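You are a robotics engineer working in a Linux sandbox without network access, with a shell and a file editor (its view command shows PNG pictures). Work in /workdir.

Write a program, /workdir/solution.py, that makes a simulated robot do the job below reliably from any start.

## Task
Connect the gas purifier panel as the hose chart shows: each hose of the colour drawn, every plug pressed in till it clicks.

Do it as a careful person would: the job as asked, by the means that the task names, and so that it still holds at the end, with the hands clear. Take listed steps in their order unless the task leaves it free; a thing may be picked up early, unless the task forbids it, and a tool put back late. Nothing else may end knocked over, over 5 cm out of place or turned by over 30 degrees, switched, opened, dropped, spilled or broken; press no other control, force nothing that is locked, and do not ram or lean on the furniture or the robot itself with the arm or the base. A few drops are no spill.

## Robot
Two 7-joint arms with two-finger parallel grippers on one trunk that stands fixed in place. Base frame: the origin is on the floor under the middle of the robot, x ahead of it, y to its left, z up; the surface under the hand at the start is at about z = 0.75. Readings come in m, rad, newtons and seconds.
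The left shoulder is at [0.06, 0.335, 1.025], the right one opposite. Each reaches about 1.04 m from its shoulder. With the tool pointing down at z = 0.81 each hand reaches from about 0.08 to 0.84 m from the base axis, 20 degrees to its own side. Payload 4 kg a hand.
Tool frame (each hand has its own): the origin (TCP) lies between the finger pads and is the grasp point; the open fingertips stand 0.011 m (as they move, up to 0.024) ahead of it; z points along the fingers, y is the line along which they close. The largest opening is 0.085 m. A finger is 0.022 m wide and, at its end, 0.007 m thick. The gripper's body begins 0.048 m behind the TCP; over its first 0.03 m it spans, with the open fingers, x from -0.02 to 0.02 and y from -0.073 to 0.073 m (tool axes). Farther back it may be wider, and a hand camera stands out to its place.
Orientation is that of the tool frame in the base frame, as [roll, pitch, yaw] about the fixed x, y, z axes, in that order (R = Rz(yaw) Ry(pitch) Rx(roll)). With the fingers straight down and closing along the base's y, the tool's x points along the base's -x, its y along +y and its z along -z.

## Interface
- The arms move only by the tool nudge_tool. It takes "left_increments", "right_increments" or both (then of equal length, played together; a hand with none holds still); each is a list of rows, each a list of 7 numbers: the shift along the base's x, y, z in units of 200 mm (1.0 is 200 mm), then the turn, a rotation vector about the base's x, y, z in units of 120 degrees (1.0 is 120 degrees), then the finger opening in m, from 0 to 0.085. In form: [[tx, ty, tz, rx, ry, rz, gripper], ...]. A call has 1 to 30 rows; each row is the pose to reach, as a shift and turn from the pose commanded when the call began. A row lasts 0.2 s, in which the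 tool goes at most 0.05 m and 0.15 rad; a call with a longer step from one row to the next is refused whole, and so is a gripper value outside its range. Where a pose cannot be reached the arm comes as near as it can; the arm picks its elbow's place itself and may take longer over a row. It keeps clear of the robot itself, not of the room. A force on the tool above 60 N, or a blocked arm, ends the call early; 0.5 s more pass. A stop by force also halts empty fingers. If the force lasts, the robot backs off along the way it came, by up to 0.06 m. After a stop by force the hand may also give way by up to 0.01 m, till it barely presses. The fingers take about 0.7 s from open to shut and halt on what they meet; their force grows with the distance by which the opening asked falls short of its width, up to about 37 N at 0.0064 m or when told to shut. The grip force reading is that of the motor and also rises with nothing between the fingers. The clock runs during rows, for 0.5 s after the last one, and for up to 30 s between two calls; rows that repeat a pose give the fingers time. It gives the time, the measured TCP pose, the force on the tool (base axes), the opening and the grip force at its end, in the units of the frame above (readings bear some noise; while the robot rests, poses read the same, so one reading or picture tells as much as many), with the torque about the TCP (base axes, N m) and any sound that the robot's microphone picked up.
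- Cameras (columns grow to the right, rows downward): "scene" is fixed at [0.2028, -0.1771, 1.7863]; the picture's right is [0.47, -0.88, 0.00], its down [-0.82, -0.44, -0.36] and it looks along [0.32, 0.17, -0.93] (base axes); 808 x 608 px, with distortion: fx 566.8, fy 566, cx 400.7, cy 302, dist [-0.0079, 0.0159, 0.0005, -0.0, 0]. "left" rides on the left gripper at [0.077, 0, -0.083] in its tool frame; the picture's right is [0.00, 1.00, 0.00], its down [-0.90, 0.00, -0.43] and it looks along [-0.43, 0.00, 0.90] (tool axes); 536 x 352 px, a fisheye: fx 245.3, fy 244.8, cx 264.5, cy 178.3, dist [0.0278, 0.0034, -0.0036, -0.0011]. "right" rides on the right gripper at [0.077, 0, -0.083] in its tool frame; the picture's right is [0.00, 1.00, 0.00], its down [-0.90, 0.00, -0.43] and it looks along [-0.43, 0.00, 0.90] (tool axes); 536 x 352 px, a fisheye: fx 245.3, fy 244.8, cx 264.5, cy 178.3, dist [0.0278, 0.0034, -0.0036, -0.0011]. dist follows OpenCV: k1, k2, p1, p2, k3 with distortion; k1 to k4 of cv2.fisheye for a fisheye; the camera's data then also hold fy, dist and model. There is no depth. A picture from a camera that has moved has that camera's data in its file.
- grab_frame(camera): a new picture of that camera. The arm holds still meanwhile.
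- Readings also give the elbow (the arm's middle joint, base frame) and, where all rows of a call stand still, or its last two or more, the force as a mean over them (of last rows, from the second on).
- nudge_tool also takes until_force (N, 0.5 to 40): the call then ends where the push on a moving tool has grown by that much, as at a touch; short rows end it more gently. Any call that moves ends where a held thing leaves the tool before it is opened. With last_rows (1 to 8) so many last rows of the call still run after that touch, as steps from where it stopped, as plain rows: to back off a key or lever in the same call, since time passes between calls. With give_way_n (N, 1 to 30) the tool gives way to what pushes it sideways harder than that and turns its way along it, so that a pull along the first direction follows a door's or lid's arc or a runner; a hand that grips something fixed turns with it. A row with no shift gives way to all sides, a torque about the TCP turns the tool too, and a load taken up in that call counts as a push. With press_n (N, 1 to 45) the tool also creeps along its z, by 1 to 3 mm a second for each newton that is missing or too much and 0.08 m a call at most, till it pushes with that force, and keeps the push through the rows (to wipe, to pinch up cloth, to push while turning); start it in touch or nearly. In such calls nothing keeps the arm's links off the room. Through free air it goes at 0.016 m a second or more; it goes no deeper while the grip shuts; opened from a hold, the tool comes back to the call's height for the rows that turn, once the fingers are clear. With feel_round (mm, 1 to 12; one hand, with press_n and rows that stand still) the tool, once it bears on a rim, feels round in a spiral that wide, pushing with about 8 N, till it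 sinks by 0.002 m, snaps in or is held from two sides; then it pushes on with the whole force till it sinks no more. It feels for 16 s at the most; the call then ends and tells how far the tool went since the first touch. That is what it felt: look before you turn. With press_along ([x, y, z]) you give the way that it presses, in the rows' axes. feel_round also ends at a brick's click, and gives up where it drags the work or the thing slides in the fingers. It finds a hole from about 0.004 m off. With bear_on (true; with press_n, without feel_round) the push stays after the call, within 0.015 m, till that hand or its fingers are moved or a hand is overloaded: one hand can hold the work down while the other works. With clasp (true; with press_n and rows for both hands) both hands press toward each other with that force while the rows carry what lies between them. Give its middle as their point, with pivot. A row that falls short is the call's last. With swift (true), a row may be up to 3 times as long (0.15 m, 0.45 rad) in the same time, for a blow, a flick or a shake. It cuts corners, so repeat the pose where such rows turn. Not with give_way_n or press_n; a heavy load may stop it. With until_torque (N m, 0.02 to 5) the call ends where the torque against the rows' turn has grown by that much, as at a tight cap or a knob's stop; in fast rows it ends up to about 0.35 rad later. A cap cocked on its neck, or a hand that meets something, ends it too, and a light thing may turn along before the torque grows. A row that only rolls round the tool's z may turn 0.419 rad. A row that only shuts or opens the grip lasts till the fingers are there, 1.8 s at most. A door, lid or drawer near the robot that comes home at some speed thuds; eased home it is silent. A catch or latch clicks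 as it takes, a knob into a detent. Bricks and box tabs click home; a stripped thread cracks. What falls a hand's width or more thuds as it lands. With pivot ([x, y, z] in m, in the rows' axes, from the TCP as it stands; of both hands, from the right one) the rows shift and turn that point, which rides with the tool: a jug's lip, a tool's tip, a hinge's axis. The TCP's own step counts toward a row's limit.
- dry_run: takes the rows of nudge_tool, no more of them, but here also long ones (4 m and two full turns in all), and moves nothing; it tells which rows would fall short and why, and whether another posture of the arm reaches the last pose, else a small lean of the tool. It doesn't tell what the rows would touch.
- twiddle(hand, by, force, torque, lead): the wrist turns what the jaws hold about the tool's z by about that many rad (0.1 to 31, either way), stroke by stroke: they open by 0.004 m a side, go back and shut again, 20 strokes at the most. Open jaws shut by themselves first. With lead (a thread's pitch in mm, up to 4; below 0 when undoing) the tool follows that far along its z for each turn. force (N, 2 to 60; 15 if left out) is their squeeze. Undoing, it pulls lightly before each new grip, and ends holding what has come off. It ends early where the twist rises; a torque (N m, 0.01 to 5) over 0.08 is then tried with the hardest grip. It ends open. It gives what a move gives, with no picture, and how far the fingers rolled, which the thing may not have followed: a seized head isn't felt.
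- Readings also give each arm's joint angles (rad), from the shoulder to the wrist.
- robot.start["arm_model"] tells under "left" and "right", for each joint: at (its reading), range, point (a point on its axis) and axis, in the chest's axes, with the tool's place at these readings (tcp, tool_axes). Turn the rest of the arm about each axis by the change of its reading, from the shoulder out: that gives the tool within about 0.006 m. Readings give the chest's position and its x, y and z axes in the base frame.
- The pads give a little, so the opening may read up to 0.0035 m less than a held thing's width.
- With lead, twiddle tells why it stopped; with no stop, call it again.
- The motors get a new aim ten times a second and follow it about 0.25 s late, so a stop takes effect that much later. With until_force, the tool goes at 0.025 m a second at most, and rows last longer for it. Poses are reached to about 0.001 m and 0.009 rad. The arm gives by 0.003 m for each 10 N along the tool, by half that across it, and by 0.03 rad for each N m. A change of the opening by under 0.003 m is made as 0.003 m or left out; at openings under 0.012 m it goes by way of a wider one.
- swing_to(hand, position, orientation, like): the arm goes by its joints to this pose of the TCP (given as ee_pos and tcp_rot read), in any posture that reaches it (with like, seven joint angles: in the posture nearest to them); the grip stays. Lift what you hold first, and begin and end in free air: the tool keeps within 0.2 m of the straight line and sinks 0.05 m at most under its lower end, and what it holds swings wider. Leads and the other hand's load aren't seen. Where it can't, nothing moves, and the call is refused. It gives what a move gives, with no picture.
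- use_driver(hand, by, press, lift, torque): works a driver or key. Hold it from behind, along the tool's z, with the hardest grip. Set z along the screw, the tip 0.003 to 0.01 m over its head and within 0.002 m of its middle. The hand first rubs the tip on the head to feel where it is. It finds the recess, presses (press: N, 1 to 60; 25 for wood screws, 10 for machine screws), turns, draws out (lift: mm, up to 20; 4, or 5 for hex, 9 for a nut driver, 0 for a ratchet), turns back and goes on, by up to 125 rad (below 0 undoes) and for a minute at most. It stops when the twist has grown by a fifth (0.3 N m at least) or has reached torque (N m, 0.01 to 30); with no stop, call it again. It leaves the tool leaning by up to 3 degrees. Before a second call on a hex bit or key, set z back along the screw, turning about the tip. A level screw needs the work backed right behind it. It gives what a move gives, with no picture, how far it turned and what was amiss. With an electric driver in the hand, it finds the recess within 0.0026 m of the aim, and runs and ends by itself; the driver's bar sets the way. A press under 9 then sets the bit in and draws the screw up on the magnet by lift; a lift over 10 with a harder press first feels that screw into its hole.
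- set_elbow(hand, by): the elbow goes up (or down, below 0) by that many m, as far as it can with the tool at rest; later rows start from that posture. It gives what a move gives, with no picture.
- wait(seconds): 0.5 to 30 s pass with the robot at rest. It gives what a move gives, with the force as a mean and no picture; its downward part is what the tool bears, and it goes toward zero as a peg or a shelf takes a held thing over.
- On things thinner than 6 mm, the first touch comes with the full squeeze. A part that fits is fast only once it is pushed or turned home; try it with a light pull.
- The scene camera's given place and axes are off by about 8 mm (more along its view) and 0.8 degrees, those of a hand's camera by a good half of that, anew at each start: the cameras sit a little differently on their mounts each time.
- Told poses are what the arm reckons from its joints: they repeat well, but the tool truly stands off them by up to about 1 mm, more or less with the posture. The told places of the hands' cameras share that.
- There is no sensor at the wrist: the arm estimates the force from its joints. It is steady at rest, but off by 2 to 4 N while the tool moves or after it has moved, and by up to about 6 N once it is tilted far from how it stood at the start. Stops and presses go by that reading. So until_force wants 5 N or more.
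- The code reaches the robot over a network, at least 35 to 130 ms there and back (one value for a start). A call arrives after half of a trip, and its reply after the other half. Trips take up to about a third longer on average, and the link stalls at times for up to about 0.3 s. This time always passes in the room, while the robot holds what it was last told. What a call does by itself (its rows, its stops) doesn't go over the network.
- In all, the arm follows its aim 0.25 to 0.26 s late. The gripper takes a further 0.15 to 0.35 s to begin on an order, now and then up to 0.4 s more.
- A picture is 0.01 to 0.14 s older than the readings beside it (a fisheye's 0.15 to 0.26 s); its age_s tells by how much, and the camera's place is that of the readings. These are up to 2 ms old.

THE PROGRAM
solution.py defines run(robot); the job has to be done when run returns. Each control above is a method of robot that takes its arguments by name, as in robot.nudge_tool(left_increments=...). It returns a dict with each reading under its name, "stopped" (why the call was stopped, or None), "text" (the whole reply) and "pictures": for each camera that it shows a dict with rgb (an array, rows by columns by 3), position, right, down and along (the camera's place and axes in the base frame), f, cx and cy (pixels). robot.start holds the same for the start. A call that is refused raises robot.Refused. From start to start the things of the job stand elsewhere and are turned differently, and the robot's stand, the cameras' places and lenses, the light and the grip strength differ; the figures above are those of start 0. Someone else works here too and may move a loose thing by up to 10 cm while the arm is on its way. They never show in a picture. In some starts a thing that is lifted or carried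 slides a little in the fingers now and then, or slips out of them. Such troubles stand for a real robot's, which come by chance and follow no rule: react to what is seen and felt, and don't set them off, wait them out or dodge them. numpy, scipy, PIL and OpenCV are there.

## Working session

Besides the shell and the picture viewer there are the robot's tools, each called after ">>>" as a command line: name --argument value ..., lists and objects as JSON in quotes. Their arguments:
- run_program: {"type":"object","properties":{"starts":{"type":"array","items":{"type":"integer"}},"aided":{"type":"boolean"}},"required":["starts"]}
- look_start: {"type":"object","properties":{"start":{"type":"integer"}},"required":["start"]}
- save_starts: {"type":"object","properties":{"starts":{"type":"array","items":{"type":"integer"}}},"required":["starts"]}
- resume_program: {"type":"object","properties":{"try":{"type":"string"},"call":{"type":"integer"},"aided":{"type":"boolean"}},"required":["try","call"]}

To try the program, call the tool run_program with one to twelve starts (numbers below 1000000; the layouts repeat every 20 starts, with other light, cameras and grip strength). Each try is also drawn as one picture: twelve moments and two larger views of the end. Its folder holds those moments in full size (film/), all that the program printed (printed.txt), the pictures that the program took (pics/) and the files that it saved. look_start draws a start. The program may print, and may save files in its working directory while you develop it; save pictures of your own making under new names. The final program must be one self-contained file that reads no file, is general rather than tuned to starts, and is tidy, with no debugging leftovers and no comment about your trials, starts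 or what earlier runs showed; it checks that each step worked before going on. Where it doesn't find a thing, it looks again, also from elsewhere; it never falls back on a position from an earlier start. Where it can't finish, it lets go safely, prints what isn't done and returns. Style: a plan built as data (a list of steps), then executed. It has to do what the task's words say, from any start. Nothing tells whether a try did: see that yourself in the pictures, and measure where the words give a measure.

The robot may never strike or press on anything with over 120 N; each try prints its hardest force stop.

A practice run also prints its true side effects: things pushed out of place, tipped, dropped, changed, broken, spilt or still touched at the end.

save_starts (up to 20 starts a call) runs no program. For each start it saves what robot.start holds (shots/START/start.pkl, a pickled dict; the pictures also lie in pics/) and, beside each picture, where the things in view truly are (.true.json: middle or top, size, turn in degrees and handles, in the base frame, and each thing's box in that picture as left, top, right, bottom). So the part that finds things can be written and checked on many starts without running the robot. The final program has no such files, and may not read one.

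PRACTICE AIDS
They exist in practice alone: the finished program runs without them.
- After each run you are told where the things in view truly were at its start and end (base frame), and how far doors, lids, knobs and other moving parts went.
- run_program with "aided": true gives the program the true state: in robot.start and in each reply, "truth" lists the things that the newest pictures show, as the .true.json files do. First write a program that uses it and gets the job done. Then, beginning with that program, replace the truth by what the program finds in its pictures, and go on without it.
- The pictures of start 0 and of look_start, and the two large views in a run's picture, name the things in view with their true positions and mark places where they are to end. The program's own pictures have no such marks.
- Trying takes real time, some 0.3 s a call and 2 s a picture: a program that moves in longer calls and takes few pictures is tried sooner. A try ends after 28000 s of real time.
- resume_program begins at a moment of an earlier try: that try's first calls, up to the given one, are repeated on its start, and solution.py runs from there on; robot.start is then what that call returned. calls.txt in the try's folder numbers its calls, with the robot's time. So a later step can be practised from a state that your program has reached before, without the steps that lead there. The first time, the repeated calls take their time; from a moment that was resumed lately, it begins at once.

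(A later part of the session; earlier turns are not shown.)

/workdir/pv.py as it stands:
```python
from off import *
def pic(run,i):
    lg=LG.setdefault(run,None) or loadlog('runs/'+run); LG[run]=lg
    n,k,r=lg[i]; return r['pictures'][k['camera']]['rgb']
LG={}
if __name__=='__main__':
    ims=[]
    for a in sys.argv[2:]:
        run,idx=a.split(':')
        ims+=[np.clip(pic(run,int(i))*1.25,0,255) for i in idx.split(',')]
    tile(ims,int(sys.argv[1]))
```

>>> run_program --starts '[60,66,69,70,71,74,75,77,78,79,65,61]' --aided true

```text
start 60: the program ran to its end; ended at 778 s after 535 calls; force stops 0; side effects: none; picture: runs/030_start60/film.png
truly, at the start (base frame, m): brown gas hose middle [0.609, 0.26, 0.753]; brown hose plug middle [0.526, 0.28, 0.757], turned -90.0 degrees; brown hose plug middle [0.526, 0.24, 0.757], turned -90.0 degrees; brown gas hose middle [0.501, -0.184, 0.753]; brown hose plug middle [0.416, -0.17, 0.757], turned -86.0 degrees; brown hose plug middle [0.419, -0.21, 0.757], turned -87.0 degrees; brown gas hose middle [0.839, -0.278, 0.753]; brown hose plug middle [0.754, -0.275, 0.757], turned -79.0 degrees; brown hose plug middle [0.762, -0.314, 0.757], turned -79.0 degrees; red gas hose middle [0.701, 0.315, 0.753]; red hose plug middle [0.623, 0.346, 0.757], turned -102.0 degrees; red hose plug middle [0.614, 0.307, 0.757], turned -103.0 degrees; red gas hose middle [0.844, -0.199, 0.753]; red hose plug middle [0.762, -0.167, 0.757], turned -89.0 degrees; red hose plug middle [0.763, -0.207, 0.757], turned -89.0 degrees; blue gas hose middle [0.818, 0.298, 0.753]
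truly, at the end (base frame, m): brown gas hose middle [0.698, -0.097, 0.85]; brown hose plug middle [0.664, -0.053, 0.801], turned -143.0 degrees; brown hose plug middle [0.647, -0.124, 0.801], turned -40.0 degrees; brown gas hose middle [0.674, 0.018, 0.837]; brown hose plug middle [0.674, 0.103, 0.801], turned -150.0 degrees; brown hose plug middle [0.612, -0.049, 0.801], turned -5.0 degrees; brown gas hose middle [0.685, 0.125, 0.847]; brown hose plug middle [0.667, 0.176, 0.801], turned -149.0 degrees; brown hose plug middle [0.623, 0.106, 0.801], turned -49.0 degrees; red gas hose middle [0.588, 0.117, 0.847]; red hose plug middle [0.601, 0.18, 0.801], turned 150.0 degrees; red hose plug middle [0.519, 0.113, 0.801], turned -74.0 degrees; red gas hose middle [0.579, -0.06, 0.856]; red hose plug middle [0.508, -0.043, 0.801], turned -19.0 degrees; red hose plug middle [0.582, -0.12, 0.801], turned -42.0 degrees; blue gas hose middle [0.545, 0.149, 0.88]
OXYGEN OUT to CARRIER: a plug slipped out of the fingers
AIR to DUST IN: the blue plug gave way to the hand
AIR to DUST IN: the blue plug gave way to the hand
open [] real 1610

start 66: the program ran to its end; ended at 713 s after 499 calls; force stops 0; side effects: none; picture: runs/030_start66/film.png
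truly, at the start (base frame, m): brown gas hose middle [0.471, 0.266, 0.753]; brown hose plug middle [0.39, 0.238, 0.757], turned -59.0 degrees; brown hose plug middle [0.412, 0.204, 0.757], turned -58.0 degrees; brown gas hose middle [0.487, -0.267, 0.753]; brown hose plug middle [0.402, -0.263, 0.757], turned -79.0 degrees; brown hose plug middle [0.409, -0.303, 0.757], turned -79.0 degrees; brown gas hose middle [0.769, -0.331, 0.753]; brown hose plug middle [0.684, -0.322, 0.757], turned -82.0 degrees; brown hose plug middle [0.689, -0.362, 0.757], turned -83.0 degrees; red gas hose middle [0.477, 0.311, 0.755]; red hose plug middle [0.39, 0.323, 0.757], turned -85.0 degrees; red hose plug middle [0.4, 0.278, 0.758], turned -81.0 degrees; red gas hose middle [0.772, -0.254, 0.753]; red hose plug middle [0.688, -0.237, 0.757], turned -88.0 degrees; red hose plug middle [0.69, -0.277, 0.757], turned -88.0 degrees; blue gas hose middle [0.733, 0.247, 0.753]
truly, at the end (base frame, m): brown gas hose middle [0.583, -0.015, 0.854]; brown hose plug middle [0.577, -0.101, 0.801], turned -8.0 degrees; brown hose plug middle [0.636, 0.052, 0.801], turned -178.0 degrees; brown gas hose middle [0.647, 0.075, 0.845]; brown hose plug middle [0.627, 0.125, 0.801], turned -145.0 degrees; brown hose plug middle [0.584, 0.055, 0.801], turned -46.0 degrees; brown gas hose middle [0.665, -0.134, 0.836]; brown hose plug middle [0.629, -0.103, 0.801], turned -110.0 degrees; brown hose plug middle [0.614, -0.175, 0.801], turned 2.0 degrees; red gas hose middle [0.547, 0.063, 0.851]; red hose plug middle [0.561, 0.128, 0.801], turned 152.0 degrees; red hose plug middle [0.48, 0.059, 0.801], turned -81.0 degrees; red gas hose middle [0.539, -0.105, 0.848]; red hose plug middle [0.473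, -0.096, 0.801], turned -106.0 degrees; red hose plug middle [0.548, -0.172, 0.801], turned 33.0 degrees; blue gas hose middle [0.551, 0.095, 0.825]
OXYGEN IN to MOISTURE OUT: the brown plug gave way to the hand
open [] real 1522

start 69: the program ran to its end; ended at 754 s after 529 calls; force stops 0; side effects: none; picture: runs/030_start69/film.png
truly, at the start (base frame, m): brown gas hose middle [0.549, 0.317, 0.753]; brown hose plug middle [0.477, 0.345, 0.757], turned -112.0 degrees; brown hose plug middle [0.462, 0.308, 0.757], turned -112.0 degrees; brown gas hose middle [0.494, -0.117, 0.753]; brown hose plug middle [0.426, -0.065, 0.757], turned -114.0 degrees; brown hose plug middle [0.41, -0.101, 0.757], turned -114.0 degrees; brown gas hose middle [0.795, -0.219, 0.753]; brown hose plug middle [0.72, -0.179, 0.757], turned -104.0 degrees; brown hose plug middle [0.71, -0.218, 0.757], turned -104.0 degrees; red gas hose middle [0.588, 0.426, 0.753]; red hose plug middle [0.503, 0.438, 0.757], turned -84.0 degrees; red hose plug middle [0.507, 0.398, 0.757], turned -85.0 degrees; red gas hose middle [0.808, -0.119, 0.753]; red hose plug middle [0.728, -0.089, 0.757], turned -97.0 degrees; red hose plug middle [0.723, -0.129, 0.757], turned -97.0 degrees; blue gas hose middle [0.827, 0.39, 0.753]
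truly, at the end (base frame, m): brown gas hose middle [0.701, 0.226, 0.847]; brown hose plug middle [0.68, 0.272, 0.801], turned -140.0 degrees; brown hose plug middle [0.64, 0.2, 0.801], turned -98.0 degrees; brown gas hose middle [0.654, 0.126, 0.869]; brown hose plug middle [0.641, 0.044, 0.801], turned 20.0 degrees; brown hose plug middle [0.692, 0.2, 0.801], turned 169.0 degrees; brown gas hose middle [0.659, 0.009, 0.831]; brown hose plug middle [0.681, -0.028, 0.801], turned -2.0 degrees; brown hose plug middle [0.692, 0.044, 0.801], turned -139.0 degrees; red gas hose middle [0.564, 0.25, 0.876]; red hose plug middle [0.536, 0.2, 0.801], turned -39.0 degrees; red hose plug middle [0.614, 0.272, 0.801], turned 141.0 degrees; red gas hose middle [0.601, 0.038, 0.853]; red hose plug middle [0.536, 0.044, 0.801], turned -104.0 degrees; red hose plug middle [0.615, -0.028, 0.801], turned 34.0 degrees; blue gas hose middle [0.604, 0.237, 0.824]
OXYGEN OUT to CARRIER: the brown plug gave way to the hand
OXYGEN IN to MOISTURE OUT: the brown plug gave way to the hand
open [] real 1641

start 70: the program ran to its end; ended at 800 s after 559 calls; force stops 0; side effects: none; picture: runs/030_start70/film.png
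truly, at the start (base frame, m): brown gas hose middle [0.66, 0.265, 0.753]; brown hose plug middle [0.577, 0.29, 0.757], turned -85.0 degrees; brown hose plug middle [0.58, 0.25, 0.757], turned -86.0 degrees; brown gas hose middle [0.477, -0.243, 0.754]; brown hose plug middle [0.39, -0.225, 0.757], turned -72.0 degrees; brown hose plug middle [0.403, -0.263, 0.757], turned -72.0 degrees; brown gas hose middle [0.772, -0.303, 0.753]; brown hose plug middle [0.69, -0.277, 0.757], turned -94.0 degrees; brown hose plug middle [0.687, -0.316, 0.757], turned -95.0 degrees; red gas hose middle [0.461, 0.319, 0.753]; red hose plug middle [0.385, 0.358, 0.757], turned -104.0 degrees; red hose plug middle [0.376, 0.319, 0.757], turned -104.0 degrees; red gas hose middle [0.745, -0.221, 0.753]; red hose plug middle [0.663, -0.198, 0.757], turned -92.0 degrees; red hose plug middle [0.661, -0.238, 0.757], turned -92.0 degrees; blue gas hose middle [0.771, 0.308, 0.753]
truly, at the end (base frame, m): brown gas hose middle [0.619, 0.017, 0.846]; brown hose plug middle [0.606, 0.108, 0.801], turned -178.0 degrees; brown hose plug middle [0.569, -0.052, 0.801], turned -51.0 degrees; brown gas hose middle [0.601, 0.114, 0.861]; brown hose plug middle [0.587, 0.178, 0.801], turned -85.0 degrees; brown hose plug middle [0.554, 0.103, 0.801], turned -112.0 degrees; brown gas hose middle [0.583, -0.087, 0.843]; brown hose plug middle [0.616, -0.12, 0.801], turned 15.0 degrees; brown hose plug middle [0.621, -0.047, 0.801], turned -139.0 degrees; red gas hose middle [0.517, 0.103, 0.845]; red hose plug middle [0.521, 0.171, 0.801], turned 157.0 degrees; red hose plug middle [0.451, 0.093, 0.801], turned -72.0 degrees; red gas hose middle [0.533, -0.062, 0.846]; red hose plug middle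 [0.466, -0.063, 0.801], turned -100.0 degrees; red hose plug middle [0.55, -0.127, 0.801], turned 36.0 degrees; blue gas hose middle [0.516, 0.127, 0.843]
OXYGEN OUT to CARRIER: the brown plug gave way to the hand
OXYGEN OUT to CARRIER: the brown plug gave way to the hand
DUST OUT to FLAME: the blue plug gave way to the hand
open [] real 1805

start 71: the program ran to its end; ended at 725 s after 512 calls; force stops 0; side effects: none; picture: runs/030_start71/film.png
truly, at the start (base frame, m): brown gas hose middle [0.488, 0.136, 0.753]; brown hose plug middle [0.403, 0.127, 0.757], turned -70.0 degrees; brown hose plug middle [0.416, 0.089, 0.757], turned -71.0 degrees; brown gas hose middle [0.542, -0.381, 0.753]; brown hose plug middle [0.463, -0.349, 0.757], turned -98.0 degrees; brown hose plug middle [0.457, -0.388, 0.757], turned -99.0 degrees; brown gas hose middle [0.878, -0.398, 0.753]; brown hose plug middle [0.802, -0.359, 0.757], turned -104.0 degrees; brown hose plug middle [0.792, -0.398, 0.757], turned -104.0 degrees; red gas hose middle [0.558, 0.266, 0.753]; red hose plug middle [0.471, 0.277, 0.757], turned -77.0 degrees; red hose plug middle [0.48, 0.238, 0.757], turned -78.0 degrees; red gas hose middle [0.784, -0.329, 0.753]; red hose plug middle [0.701, -0.328, 0.757], turned -83.0 degrees; red hose plug middle [0.706, -0.368, 0.757], turned -84.0 degrees; blue gas hose middle [0.86, 0.199, 0.753]
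truly, at the end (base frame, m): brown gas hose middle [0.653, 0.039, 0.881]; brown hose plug middle [0.636, -0.002, 0.801], turned -32.0 degrees; brown hose plug middle [0.68, 0.068, 0.801], turned 170.0 degrees; brown gas hose middle [0.645, -0.077, 0.868]; brown hose plug middle [0.627, -0.158, 0.801], turned 6.0 degrees; brown hose plug middle [0.688, -0.005, 0.801], turned 166.0 degrees; brown gas hose middle [0.714, -0.192, 0.837]; brown hose plug middle [0.679, -0.161, 0.801], turned -107.0 degrees; brown hose plug middle [0.663, -0.232, 0.801], turned -2.0 degrees; red gas hose middle [0.566, 0.053, 0.875]; red hose plug middle [0.532, 0.004, 0.801], turned -44.0 degrees; red hose plug middle [0.614, 0.072, 0.801], turned 116.0 degrees; red gas hose middle [0.586, -0.163, 0.855]; red hose plug middle [0.523, -0.152, 0.801], turned -84.0 degrees; red hose plug middle [0.597, -0.228, 0.801], turned 27.0 degrees; blue gas hose middle [0.601, 0.024, 0.842]
open [] real 1578

start 74: the program crashed; ended at 1563 s after 1005 calls; force stops 0; side effects: hose blue6 a is still touched; hose blue6 b is still touched; picture: runs/030_start74/film.png
truly, at the start (base frame, m): brown gas hose middle [0.608, 0.283, 0.753]; brown hose plug middle [0.523, 0.27, 0.757], turned -68.0 degrees; brown hose plug middle [0.538, 0.233, 0.757], turned -68.0 degrees; brown gas hose middle [0.59, -0.312, 0.753]; brown hose plug middle [0.509, -0.283, 0.757], turned -96.0 degrees; brown hose plug middle [0.505, -0.323, 0.757], turned -96.0 degrees; brown gas hose middle [0.82, -0.313, 0.753]; brown hose plug middle [0.742, -0.278, 0.757], turned -101.0 degrees; brown hose plug middle [0.735, -0.317, 0.757], turned -101.0 degrees; red gas hose middle [0.447, 0.355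, 0.753]; red hose plug middle [0.362, 0.335, 0.757], turned -58.0 degrees; red hose plug middle [0.383, 0.301, 0.757], turned -58.0 degrees; red gas hose middle [0.776, -0.188, 0.753]; red hose plug middle [0.708, -0.132, 0.757], turned -96.0 degrees; red hose plug middle [0.703, -0.172, 0.757], turned -97.0 degrees; blue gas hose middle [0.786, 0.293, 0.753]
truly, at the end (base frame, m): brown gas hose middle [0.627, 0.003, 0.844]; brown hose plug middle [0.623, 0.092, 0.801], turned 179.0 degrees; brown hose plug middle [0.57, -0.063, 0.801], turned -34.0 degrees; brown gas hose middle [0.591, 0.125, 0.881]; brown hose plug middle [0.571, 0.093, 0.801], turned -34.0 degrees; brown hose plug middle [0.612, 0.165, 0.801], turned 180.0 degrees; brown gas hose middle [0.577, -0.101, 0.836]; brown hose plug middle [0.61, -0.135, 0.801], turned 7.0 degrees; brown hose plug middle [0.622, -0.063, 0.801], turned -142.0 degrees; red gas hose middle [0.498, 0.146, 0.875]; red hose plug middle [0.467, 0.094, 0.801], turned -44.0 degrees; red hose plug middle [0.546, 0.165, 0.801], turned 121.0 degrees; red gas hose middle [0.533, -0.083, 0.85]; red hose plug middle [0.466, -0.062, 0.801], turned -129.0 degrees; red hose plug middle [0.544, -0.135, 0.801], turned -26.0 degrees; blue gas hose middle [0.469, 0.13, 0.837]
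OXYGEN OUT to CARRIER: the brown plug gave way to the hand
HELIUM to MOISTURE IN: the brown plug gave way to the hand
DUST OUT to FLAME: no blue plug is to be seen hanging
DUST OUT to FLAME: no blue plug is to be seen hanging
DUST OUT to FLAME: the blue plug hangs aslant
DUST OUT to FLAME: the blue plug gave way to the hand
DUST OUT to FLAME: the blue plug hangs aslant
DUST OUT to FLAME: the blue plug hangs aslant
DUST OUT to FLAME: the blue plug hangs aslant
DUST OUT to FLAME: the blue plug gave way to the hand
DUST OUT to FLAME: the blue plug hangs aslant
DUST OUT to FLAME: the blue plug hangs aslant
DUST OUT to FLAME: the blue plug gave way to the hand
DUST OUT to FLAME: the blue plug gave way to the hand
DUST OUT to FLAME: the blue plug gave way to the hand
DUST OUT to FLAME: the blue plug does not hang still
DUST OUT to FLAME: the blue plug hangs aslant
DUST OUT to FLAME: the blue plug gave way to the hand
DUST OUT to FLAME: the blue plug gave way to the hand
DUST OUT to FLAME: the blue plug hangs aslant
DUST OUT to FLAME: the blue plug hangs aslant
DUST OUT to FLAME: the blue plug gave way to the hand
DUST OUT to FLAME: the blue plug is no longer where it was
too many calls

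start 75: the program ran to its end; ended at 760 s after 561 calls; force stops 0; side effects: none; picture: runs/030_start75/film.png
truly, at the start (base frame, m): brown gas hose middle [0.62, 0.264, 0.753]; brown hose plug middle [0.551, 0.28, 0.757], turned -76.0 degrees; brown hose plug middle [0.561, 0.241, 0.757], turned -76.0 degrees; brown gas hose middle [0.457, -0.227, 0.753]; brown hose plug middle [0.375, -0.202, 0.757], turned -94.0 degrees; brown hose plug middle [0.372, -0.242, 0.757], turned -94.0 degrees; brown gas hose middle [0.773, -0.279, 0.753]; brown hose plug middle [0.688, -0.273, 0.757], turned -80.0 degrees; brown hose plug middle [0.695, -0.313, 0.757], turned -80.0 degrees; red gas hose middle [0.452, 0.281, 0.753]; red hose plug middle [0.386, 0.335, 0.757], turned -116.0 degrees; red hose plug middle [0.369, 0.299, 0.757], turned -116.0 degrees; red gas hose middle [0.74, -0.216, 0.753]; red hose plug middle [0.658, -0.19, 0.757], turned -93.0 degrees; red hose plug middle [0.656, -0.238, 0.757], turned -89.0 degrees; blue gas hose middle [0.739, 0.278, 0.753]
truly, at the end (base frame, m): brown gas hose middle [0.603, 0.003, 0.843]; brown hose plug middle [0.601, 0.1, 0.801], turned 126.0 degrees; brown hose plug middle [0.555, -0.057, 0.801], turned -65.0 degrees; brown gas hose middle [0.565, 0.131, 0.881]; brown hose plug middle [0.549, 0.098, 0.801], turned -29.0 degrees; brown hose plug middle [0.585, 0.172, 0.801], turned 169.0 degrees; brown gas hose middle [0.646, -0.083, 0.836]; brown hose plug middle [0.608, -0.055, 0.801], turned -101.0 degrees; brown hose plug middle [0.599, -0.128, 0.801], turned 2.0 degrees; red gas hose middle [0.523, -0.07, 0.845]; red hose plug middle [0.452, -0.062, 0.801], turned -138.0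 degrees; red hose plug middle [0.533, -0.131, 0.801], turned 2.0 degrees; red gas hose middle [0.468, 0.139, 0.878]; red hose plug middle [0.445, 0.094, 0.801], turned -29.0 degrees; red hose plug middle [0.519, 0.169, 0.801], turned 137.0 degrees; blue gas hose middle [0.524, -0.1, 0.838]
HELIUM to MOISTURE IN: the brown plug gave way to the hand
HELIUM to MOISTURE IN: the fingers did not close well on the brown plug
HYDROGEN to CARBON IN: something is in the way of the fingers
HYDROGEN to CARBON IN: the red plug is no longer where it was
HYDROGEN to CARBON IN: the red plug gave way to the hand
open [] real 1661

start 77: the program ran to its end; ended at 734 s after 506 calls; force stops 0; side effects: none; picture: runs/030_start77/film.png
truly, at the start (base frame, m): brown gas hose middle [0.571, 0.31, 0.753]; brown hose plug middle [0.488, 0.331, 0.757], turned -91.0 degrees; brown hose plug middle [0.488, 0.292, 0.757], turned -91.0 degrees; brown gas hose middle [0.648, -0.266, 0.753]; brown hose plug middle [0.579, -0.215, 0.758], turned -113.0 degrees; brown hose plug middle [0.564, -0.253, 0.757], turned -113.0 degrees; brown gas hose middle [0.739, -0.254, 0.754]; brown hose plug middle [0.659, -0.223, 0.757], turned -98.0 degrees; brown hose plug middle [0.654, -0.263, 0.758], turned -98.0 degrees; red gas hose middle [0.508, 0.362, 0.753]; red hose plug middle [0.434, 0.399, 0.757], turned -108.0 degrees; red hose plug middle [0.421, 0.361, 0.757], turned -108.0 degrees; red gas hose middle [0.756, -0.173, 0.753]; red hose plug middle [0.677, -0.141, 0.757], turned -99.0 degrees; red hose plug middle [0.67, -0.18, 0.757], turned -99.0 degrees; blue gas hose middle [0.754, 0.369, 0.753]
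truly, at the end (base frame, m): brown gas hose middle [0.649, -0.054, 0.85]; brown hose plug middle [0.616, -0.009, 0.801], turned -145.0 degrees; brown hose plug middle [0.597, -0.08, 0.801], turned -39.0 degrees; brown gas hose middle [0.628, 0.062, 0.837]; brown hose plug middle [0.63, 0.146, 0.801], turned -151.0 degrees; brown hose plug middle [0.564, -0.004, 0.801], turned -4.0 degrees; brown gas hose middle [0.598, 0.185, 0.881]; brown hose plug middle [0.579, 0.151, 0.801], turned -46.0 degrees; brown hose plug middle [0.625, 0.219, 0.801], turned 177.0 degrees; red gas hose middle [0.542, 0.161, 0.85]; red hose plug middle [0.559, 0.225, 0.801], turned 156.0 degrees; red hose plug middle [0.475, 0.16, 0.801], turned -73.0 degrees; red gas hose middle [0.526, -0.006, 0.844]; red hose plug middle [0.461, 0.005, 0.801], turned -111.0 degrees; red hose plug middle [0.532, -0.074, 0.801], turned 30.0 degrees; blue gas hose middle [0.548, 0.192, 0.828]
DUST OUT to FLAME: the blue plug gave way to the hand
open [] real 1610

start 78: the program ran to its end; ended at 782 s after 574 calls; force stops 0; side effects: none; picture: runs/030_start78/film.png
truly, at the start (base frame, m): brown gas hose middle [0.449, 0.275, 0.755]; brown hose plug middle [0.363, 0.272, 0.757], turned -73.0 degrees; brown hose plug middle [0.375, 0.233, 0.757], turned -73.0 degrees; brown gas hose middle [0.508, -0.334, 0.753]; brown hose plug middle [0.45, -0.272, 0.757], turned -124.0 degrees; brown hose plug middle [0.427, -0.305, 0.757], turned -124.0 degrees; brown gas hose middle [0.778, -0.306, 0.753]; brown hose plug middle [0.698, -0.278, 0.757], turned -95.0 degrees; brown hose plug middle [0.694, -0.318, 0.757], turned -96.0 degrees; red gas hose middle [0.546,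 0.289, 0.753]; red hose plug middle [0.465, 0.316, 0.757], turned -95.0 degrees; red hose plug middle [0.462, 0.276, 0.757], turned -95.0 degrees; red gas hose middle [0.798, -0.2, 0.753]; red hose plug middle [0.712, -0.178, 0.757], turned -76.0 degrees; red hose plug middle [0.722, -0.217, 0.757], turned -77.0 degrees; blue gas hose middle [0.735, 0.26, 0.753]
truly, at the end (base frame, m): brown gas hose middle [0.603, 0.152, 0.881]; brown hose plug middle [0.583, 0.11, 0.801], turned -19.0 degrees; brown hose plug middle [0.623, 0.182, 0.801], turned 159.0 degrees; brown gas hose middle [0.597, 0.034, 0.869]; brown hose plug middle [0.583, -0.046, 0.801], turned 14.0 degrees; brown hose plug middle [0.635, 0.11, 0.801], turned 167.0 degrees; brown gas hose middle [0.593, -0.083, 0.844]; brown hose plug middle [0.623, -0.118, 0.801], turned 7.0 degrees; brown hose plug middle [0.635, -0.046, 0.801], turned -144.0 degrees; red gas hose middle [0.545, 0.115, 0.845]; red hose plug middle [0.557, 0.182, 0.801], turned 148.0 degrees; red hose plug middle [0.479, 0.11, 0.801], turned -76.0 degrees; red gas hose middle [0.547, -0.062, 0.852]; red hose plug middle [0.479, -0.046, 0.801], turned -125.0 degrees; red hose plug middle [0.557, -0.118, 0.801], turned -7.0 degrees; blue gas hose middle [0.547, 0.149, 0.823]
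OXYGEN OUT to CARRIER: the brown plug gave way to the hand
OXYGEN IN to MOISTURE OUT: the brown plug gave way to the hand
OXYGEN IN to MOISTURE OUT: the brown plug gave way to the hand
HELIUM to MOISTURE IN: the brown plug gave way to the hand
HELIUM to MOISTURE IN: the brown plug gave way to the hand
DUST OUT to FLAME: the blue plug gave way to the hand
open [] real 1732

start 79: the program ran to its end; ended at 1262 s after 830 calls; force stops 0; side effects: none; picture: runs/030_start79/film.png
truly, at the start (base frame, m): brown gas hose middle [0.501, 0.241, 0.753]; brown hose plug middle [0.424, 0.277, 0.757], turned -102.0 degrees; brown hose plug middle [0.416, 0.238, 0.757], turned -102.0 degrees; brown gas hose middle [0.471, -0.167, 0.753]; brown hose plug middle [0.412, -0.104, 0.757], turned -124.0 degrees; brown hose plug middle [0.39, -0.137, 0.757], turned -124.0 degrees; brown gas hose middle [0.855, -0.253, 0.755]; brown hose plug middle [0.773, -0.228, 0.758], turned -93.0 degrees; brown hose plug middle [0.771, -0.268, 0.757], turned -94.0 degrees; red gas hose middle [0.695, 0.379, 0.753]; red hose plug middle [0.615, 0.411, 0.757], turned -99.0 degrees; red hose plug middle [0.61, 0.371, 0.757], turned -99.0 degrees; red gas hose middle [0.78, -0.225, 0.753]; red hose plug middle [0.698, -0.203, 0.757], turned -91.0 degrees; red hose plug middle [0.697, -0.243, 0.757], turned -91.0 degrees; blue gas hose middle [0.81, 0.344, 0.753]
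truly, at the end (base frame, m): brown gas hose middle [0.69, -0.063, 0.827]; brown hose plug middle [0.658, -0.016, 0.801], turned 153.0 degrees; brown hose plug middle [0.655, -0.089, 0.801], turned 64.0 degrees; brown gas hose middle [0.61, 0.06, 0.868]; brown hose plug middle [0.606, -0.022, 0.801], turned 25.0 degrees; brown hose plug middle [0.639, 0.139, 0.801], turned 171.0 degrees; brown gas hose middle [0.646, 0.162, 0.847]; brown hose plug middle [0.619, 0.209, 0.801], turned -140.0 degrees; brown hose plug middle [0.588, 0.132, 0.801], turned -36.0 degrees; red gas hose middle [0.505, 0.175, 0.874]; red hose plug middle [0.484, 0.12, 0.801], turned -39.0 degrees; red hose plug middle [0.553, 0.201, 0.801], turned 151.0 degrees; red gas hose middle [0.569, -0.033, 0.853]; red hose plug middle [0.503, -0.035, 0.801], turned -98.0 degrees; red hose plug middle [0.589, -0.097, 0.801], turned 37.0 degrees; blue gas hose middle [0.507, 0.162, 0.88]
OXYGEN OUT to CARRIER: a plug slipped out of the fingers
OXYGEN IN to MOISTURE OUT: the brown plug gave way to the hand
OXYGEN IN to MOISTURE OUT: the brown plug gave way to the hand
AIR to DUST IN: the blue plug gave way to the hand
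DUST OUT to FLAME: the blue plug does not hang still
DUST OUT to FLAME: the blue plug does not hang still
DUST OUT to FLAME: the blue plug hangs aslant
DUST OUT to FLAME: the blue plug gave way to the hand
DUST OUT to FLAME: the blue plug does not hang still
DUST OUT to FLAME: the blue plug does not hang still
DUST OUT to FLAME: the blue plug hangs aslant
DUST OUT to FLAME: the blue plug hangs aslant
DUST OUT to FLAME: the blue plug does not hang still
DUST OUT to FLAME: the blue plug does not hang still
DUST OUT to FLAME: the blue plug does not hang still
HYDROGEN to CARBON IN: the red plug gave way to the hand
open [] real 2647

start 65: the program ran to its end; ended at 790 s after 567 calls; force stops 0; side effects: none; picture: runs/030_start65/film.png
truly, at the start (base frame, m): brown gas hose middle [0.464, 0.126, 0.753]; brown hose plug middle [0.386, 0.162, 0.757], turned -101.0 degrees; brown hose plug middle [0.378, 0.123, 0.757], turned -102.0 degrees; brown gas hose middle [0.64, -0.291, 0.753]; brown hose plug middle [0.563, -0.254, 0.757], turned -102.0 degrees; brown hose plug middle [0.554, -0.293, 0.757], turned -103.0 degrees; brown gas hose middle [0.788, -0.285, 0.753]; brown hose plug middle [0.705, -0.267, 0.757], turned -89.0 degrees; brown hose plug middle [0.706, -0.307, 0.757], turned -89.0 degrees; red gas hose middle [0.656, 0.286, 0.753]; red hose plug middle [0.598, 0.348, 0.757], turned -124.0 degrees; red hose plug middle [0.576, 0.315, 0.757], turned -124.0 degrees; red gas hose middle [0.768, -0.206, 0.753]; red hose plug middle [0.684, -0.189, 0.757], turned -88.0 degrees; red hose plug middle [0.686, -0.228, 0.757], turned -88.0 degrees; blue gas hose middle [0.771, 0.286, 0.753]
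truly, at the end (base frame, m): brown gas hose middle [0.664, 0.112, 0.849]; brown hose plug middle [0.651, 0.168, 0.801], turned 169.0 degrees; brown hose plug middle [0.604, 0.101, 0.801], turned -80.0 degrees; brown gas hose middle [0.609, 0.025, 0.867]; brown hose plug middle [0.589, -0.055, 0.801], turned 6.0 degrees; brown hose plug middle [0.655, 0.095, 0.801], turned 164.0 degrees; brown gas hose middle [0.592, -0.09, 0.841]; brown hose plug middle [0.622, -0.13, 0.801], turned 7.0 degrees; brown hose plug middle [0.64, -0.06, 0.801], turned -152.0 degrees; red gas hose middle [0.533, 0.159, 0.875]; red hose plug middle [0.5, 0.111, 0.801], turned -38.0 degrees; red hose plug middle [0.585, 0.175, 0.801], turned 129.0 degrees; red gas hose middle [0.549, -0.057, 0.854]; red hose plug middle [0.485, -0.045, 0.801], turned -110.0 degrees; red hose plug middle [0.556, -0.123, 0.801], turned 24.0 degrees; blue gas hose middle [0.571, 0.143, 0.82]
OXYGEN OUT to CARRIER: the brown plug gave way to the hand
OXYGEN OUT to CARRIER: the brown plug gave way to the hand
OXYGEN IN to MOISTURE OUT: the brown plug gave way to the hand
OXYGEN IN to MOISTURE OUT: the brown plug gave way to the hand
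HYDROGEN to CARBON IN: the red plug gave way to the hand
open [] real 1748

start 61: the program ran to its end; ended at 791 s after 541 calls; force stops 0; side effects: none; picture: runs/030_start61/film.png
truly, at the start (base frame, m): brown gas hose middle [0.453, 0.1, 0.753]; brown hose plug middle [0.384, 0.151, 0.757], turned -113.0 degrees; brown hose plug middle [0.368, 0.114, 0.757], turned -113.0 degrees; brown gas hose middle [0.64, -0.283, 0.753]; brown hose plug middle [0.588, -0.277, 0.757], turned -88.0 degrees; brown hose plug middle [0.589, -0.316, 0.757], turned -88.0 degrees; brown gas hose middle [0.815, -0.264, 0.753]; brown hose plug middle [0.73, -0.274, 0.757], turned -71.0 degrees; brown hose plug middle [0.744, -0.311, 0.757], turned -70.0 degrees; red gas hose middle [0.474, 0.287, 0.753]; red hose plug middle [0.406, 0.339, 0.757], turned -114.0 degrees; red hose plug middle [0.39, 0.303, 0.757], turned -115.0 degrees; red gas hose middle [0.731, -0.237, 0.753]; red hose plug middle [0.647, -0.226, 0.757], turned -84.0 degrees; red hose plug middle [0.651, -0.265, 0.757], turned -84.0 degrees; blue gas hose middle [0.74, 0.292, 0.753]
truly, at the end (base frame, m): brown gas hose middle [0.675, 0.122, 0.839]; brown hose plug middle [0.659, 0.182, 0.801], turned 179.0 degrees; brown hose plug middle [0.617, 0.111, 0.801], turned -78.0 degrees; brown gas hose middle [0.67, 0.026, 0.834]; brown hose plug middle [0.669, 0.11, 0.801], turned 158.0 degrees; brown hose plug middle [0.615, -0.045, 0.801], turned 24.0 degrees; brown gas hose middle [0.704, -0.077, 0.838]; brown hose plug middle [0.667, -0.046, 0.801], turned -101.0 degrees; brown hose plug middle [0.653, -0.118, 0.801], turned -8.0 degrees; red gas hose middle [0.581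, 0.117, 0.843]; red hose plug middle [0.593, 0.183, 0.801], turned 153.0 degrees; red hose plug middle [0.513, 0.113, 0.801], turned -78.0 degrees; red gas hose middle [0.539, -0.092, 0.876]; red hose plug middle [0.587, -0.117, 0.801], turned 42.0 degrees; red hose plug middle [0.511, -0.043, 0.801], turned -137.0 degrees; blue gas hose middle [0.584, 0.15, 0.829]
CARBON OUT to FUEL: the red plug gave way to the hand
open [] real 1807
```

```bash
cd /workdir && grep -n "==== step" runs/030_start74/trace.txt | cut -c1-100 | head -20; python3 ev.py 030_start74 270 700; echo; python3 ev.py 030_start79 300 700
```

```text
1:==== step 0 take_posture []
4:==== step 1 survey []
24:==== step 2 connect ['brown', 'OXYGEN OUT', 'CARRIER']
139:==== step 3 connect ['brown', 'OXYGEN OUT', 'CARRIER']
140:==== step 4 connect ['brown', 'OXYGEN IN', 'MOISTURE OUT']
235:==== step 5 connect ['brown', 'OXYGEN IN', 'MOISTURE OUT']
236:==== step 6 connect ['brown', 'HELIUM', 'MOISTURE IN']
348:==== step 7 connect ['brown', 'HELIUM', 'MOISTURE IN']
349:==== step 8 connect ['blue', 'AIR', 'DUST IN']
453:==== step 9 connect ['blue', 'AIR', 'DUST IN']
454:==== step 10 connect ['blue', 'DUST OUT', 'FLAME']
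781:==== step 11 connect ['blue', 'DUST OUT', 'FLAME']
1134:==== step 12 connect ['red', 'CARBON OUT', 'FUEL']
1229:==== step 13 connect ['red', 'CARBON OUT', 'FUEL']
1230:==== step 14 connect ['red', 'HYDROGEN', 'CARBON IN']
1327:==== step 15 connect ['red', 'HYDROGEN', 'CARBON IN']
1328:==== step 16 inspect []
1332:==== step 17 connect ['brown', 'OXYGEN OUT', 'CARRIER']
1333:==== step 18 connect ['brown', 'OXYGEN IN', 'MOISTURE OUT']
1334:==== step 19 connect ['brown', 'HELIUM', 'MOISTURE IN']

 c271 sl 
 c274 -l 270r 277l 279l 280r h[0.439,0.006,0.994] t13/? 283l h2[0.439,0.006,0.995] t14/? held 
 c291 ll p14.3* p2.3 
 c305 l- p12.0* p-0.0 
step 9 connect [blue, AIR, DUST IN] 
step 10 connect [blue, DUST OUT, FLAME] 
 c316 -- 318r l[0.381,-0.057,0.757] t90/? 
 c322 -s 325l 327l 328r 330l 334l 336l 337r 339l 343l 345l 346r 348l 352l 354l 355r 357l !!no blue plug is to be seen hanging 
 c362 -- 364l 365r 367l 368r 370r l[0.365,-0.031,0.757] t90/? 
 c374 -s 377l 379l 380r 382l 386l 388l 389r 391l 395l 397l 398r 400l 404l 406l 407r 409l !!no blue plug is to be seen hanging 
 c414 -- 416l 417r 419l 420r 422r l[0.337,-0.027,0.757] t90/? 
 c426 -s 429l 431l 432r 435l 437l 438r 441l 443l 444r h[0.447,0.001,0.995] t48/? 447l h2[0.449,0.002,0.997] t44/? held 
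 c455 ls 
 c459 l- 452l 453r 454l 462r 464r 465l 468r 470r 471l h[0.447,-0.009,0.972] t54/?  !!the blue plug hangs aslant 
 c471 l- 474r 476r 477l h[0.4,0.011,1.003] t21/? 480r h2[0.398,0.013,1.002] t56/? 482r 483l !!the blue plug gave way to the hand 
 c484 l- 487r 489r 490l 493r 495r 496l h[0.442,-0.007,0.972] t55/?  !!the blue plug hangs aslant 
 c496 l- 499r 501r 502l 505r 507r 508l h[0.425,-0.012,0.972] t54/?  !!the blue plug hangs aslant 
 c508 l- 511r 513r 514l 517r 519r 520l h[0.445,0.001,0.974] t56/?  !!the blue plug hangs aslant 
 c520 l- 523r 525r 526l h[0.401,0.012,1.003] t20/? 529r h2[0.402,0.011,1.002] t55/? 531r 532l !!the blue plug gave way to the hand 
 c533 l- 536r 538r 539l 542r 544r 545l h[0.442,-0.003,0.973] t54/?  !!the blue plug hangs aslant 
 c545 l- 548r 550r 551l 554r 556r 557l h[0.425,-0.013,0.972] t54/?  !!the blue plug hangs aslant 560:[560 nudge_tool t=914.3 real=1863(+2.6) l:[0.335, 0.106, 0.796] w=0.0143 F=[-0.3, 1. 
step 11 connect [blue, DUST OUT, FLAME] 
 c562 -- 564l 565r 567l 568r 570l l[0.332,0.091,0.757] t90/? 
 c574 s- 577r 579r 580l 583r 585r 586l 588r h[0.425,0.01,0.983] t65/? 591r h2[0.424,0.012,0.982] t65/? 593r 594l !!the blue plug gave way to the hand 
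 c595 s- untwist 599r 601r 602l 604r 607r 609r 610l 612r h[0.428,0.01,0.984] t65/? 615r h2[0.428,0.009,0.984] t65/? 617r 618l !!the blue plug gave way to the hand 
 c619 s- untwist 623r 625r 626l 629r 631r 632l 634r 637r 639r 640l h[0.426,0.012,0.987] t33/? 643r h2[0.426,0.011,0.984] t65/? 645r 646l !!the blue plug gave way to the hand 
 c647 s- untwist 651r 653r 654l 656r 659r 661r 662l 664r 667r 669r 670l h[0.467,-0.004,0.994] t26/? 673r h2[0.465,-0.003,0.989] t38/?  !!the blue plug does not hang still 
 c674 s- untwist 678r 680r 681l 683r 686r 688r 689l 691r 694r 696r 697l 699r h[0.422,-0.017,1.005] t70/?  !!the blue plug hangs aslant 
 c699 s-


step 7 connect [brown, HELIUM, MOISTURE IN] 
step 8 connect [blue, AIR, DUST IN] 
 c302 -- 304l l[0.727,0.328,0.757] t90/? 
 c308 s- 311r 313r 314l h[0.449,0.028,0.984] t8/? 317r h2[0.45,0.027,0.985] t4/? held 
 c325 sl 
 c328 -l 322r 323l 324r 331l 333l 334r h[0.431,0.03,0.997] t8/? 337l h2[0.431,0.03,0.997] t9/? 339l 340r !!the blue plug gave way to the hand 
 c341 -l 344l 346l 347r h[0.43,0.029,0.992] t10/? 350l h2[0.43,0.029,0.992] t10/? held 
 c358 ll p12.6* p0.6 
 c369 l- p9.8 p13.8* p1.8 
step 9 connect [blue, AIR, DUST IN] 
step 10 connect [blue, DUST OUT, FLAME] 
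 c386 -- 388r l[0.514,-0.166,0.757] t90/? 
 c392 -s 395l 397l 398r 401l 403l 404r 406l h[0.423,0.019,0.98] t6/? 409l h2[0.424,0.02,0.982] t6/? held 
 c417 ls 
 c420 l- 414l 415r 416l 423r 425r 426l h[0.424,0.017,0.986] t14/? 429r h2[0.425,0.015,0.984] t54/?  !!the blue plug does not hang still 
 c430 l- 433r 435r 436l h[0.424,0.018,0.986] t14/? 439r h2[0.423,0.018,0.983] t28/?  !!the blue plug does not hang still 
 c440 l- 443r 445r 446l 449r 451r 452l h[0.436,0.027,0.976] t70/?  !!the blue plug hangs aslant 
 c452 l- 455r 457r 458l 461r 463r 464l 466r h[0.438,0.018,0.971] t66/? 469r h2[0.438,0.019,0.971] t67/? 473:right (row 4: joint 5, 6 at its end ; short by 0.013 m and 0.0 rad)'] ] 474:right (row 1: joint 5, 6 at its end ; short by 0.008 m and 0.0 rad)'] ] 471r 472l !!the blue plug gave way to the hand 
 c474 l- untwist 478r 480r 481l h[0.423,0.02,0.986] t14/? 484r h2[0.425,0.017,0.984] t55/?  !!the blue plug does not hang still 
 c485 l- 488r 490r 491l h[0.423,0.02,0.986] t14/? 494r h2[0.425,0.017,0.983] t51/?  !!the blue plug does not hang still 
 c495 l- untwist 499r 501r 502l 505r 507r 508l 510r h[0.433,0.027,0.979] t79/?  !!the blue plug hangs aslant 
 c510 l- 513r 515r 516l 519r 521r 522l 524r h[0.429,0.021,0.967] t68/?  !!the blue plug hangs aslant 
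 c524 l- 527r 529r 530l h[0.427,0.019,0.985] t13/? 533r h2[0.427,0.019,0.983] t24/?  !!the blue plug does not hang still 
 c534 l- 537r 539r 540l h[0.427,0.019,0.985] t13/? 543r h2[0.429,0.017,0.983] t59/?  !!the blue plug does not hang still 
step 11 connect [blue, DUST OUT, FLAME] 
 c548 -- 550l 551r 553l 554r 556l l[0.344,0.153,0.757] t90/? 
 c560 s- 563r 565r 566l 569r 571r 572l h[0.429,0.035,0.996] t27/? 575r h2[0.429,0.035,0.994] t40/?  !!the blue plug does not hang still 
 c576 s- untwist 580r 582r 583l 586r 588r 589l h[0.427,0.039,0.995] t27/? 592r h2[0.428,0.037,0.989] t66/? held 
 c600 sl 
 c603 -l 597r 598l 599r 606l 608l 609r 611l 614l 616l 617r 619l h[0.441,0.037,0.971] t62/? 622l h2[0.442,0.038,0.973] t61/? held 
 c630 ll p15.9* p3.9 
 c645 -l p14.3* p2.3 
step 12 connect [red, CARBON OUT, FUEL] 
 c659 -- 661r l[0.697,-0.243,0.757] t90/90 
 c665 -s 668l 670l 671r h[0.427,0.036,0.989] t7/7 674l h2[0.425,0.034,0.989] t6/7 held 
 c682 ls 
 c685 l- 679l 680r 681l 688r 690r 691l h[0.437,0.031,0.986] t4/15 694r h2[0.439,0.029,0.987] t17/15 held
```

```bash
cd /workdir && python3 pv.py 3 030_start74:318,325,328,330,337,379,380,431,432,443,444,447 && cp v/m.png v/m1.png; python3 pv.py 3 030_start74:464,465,470,471,476,477,480,482,483,585,586,588
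```

```text
(no output)
```

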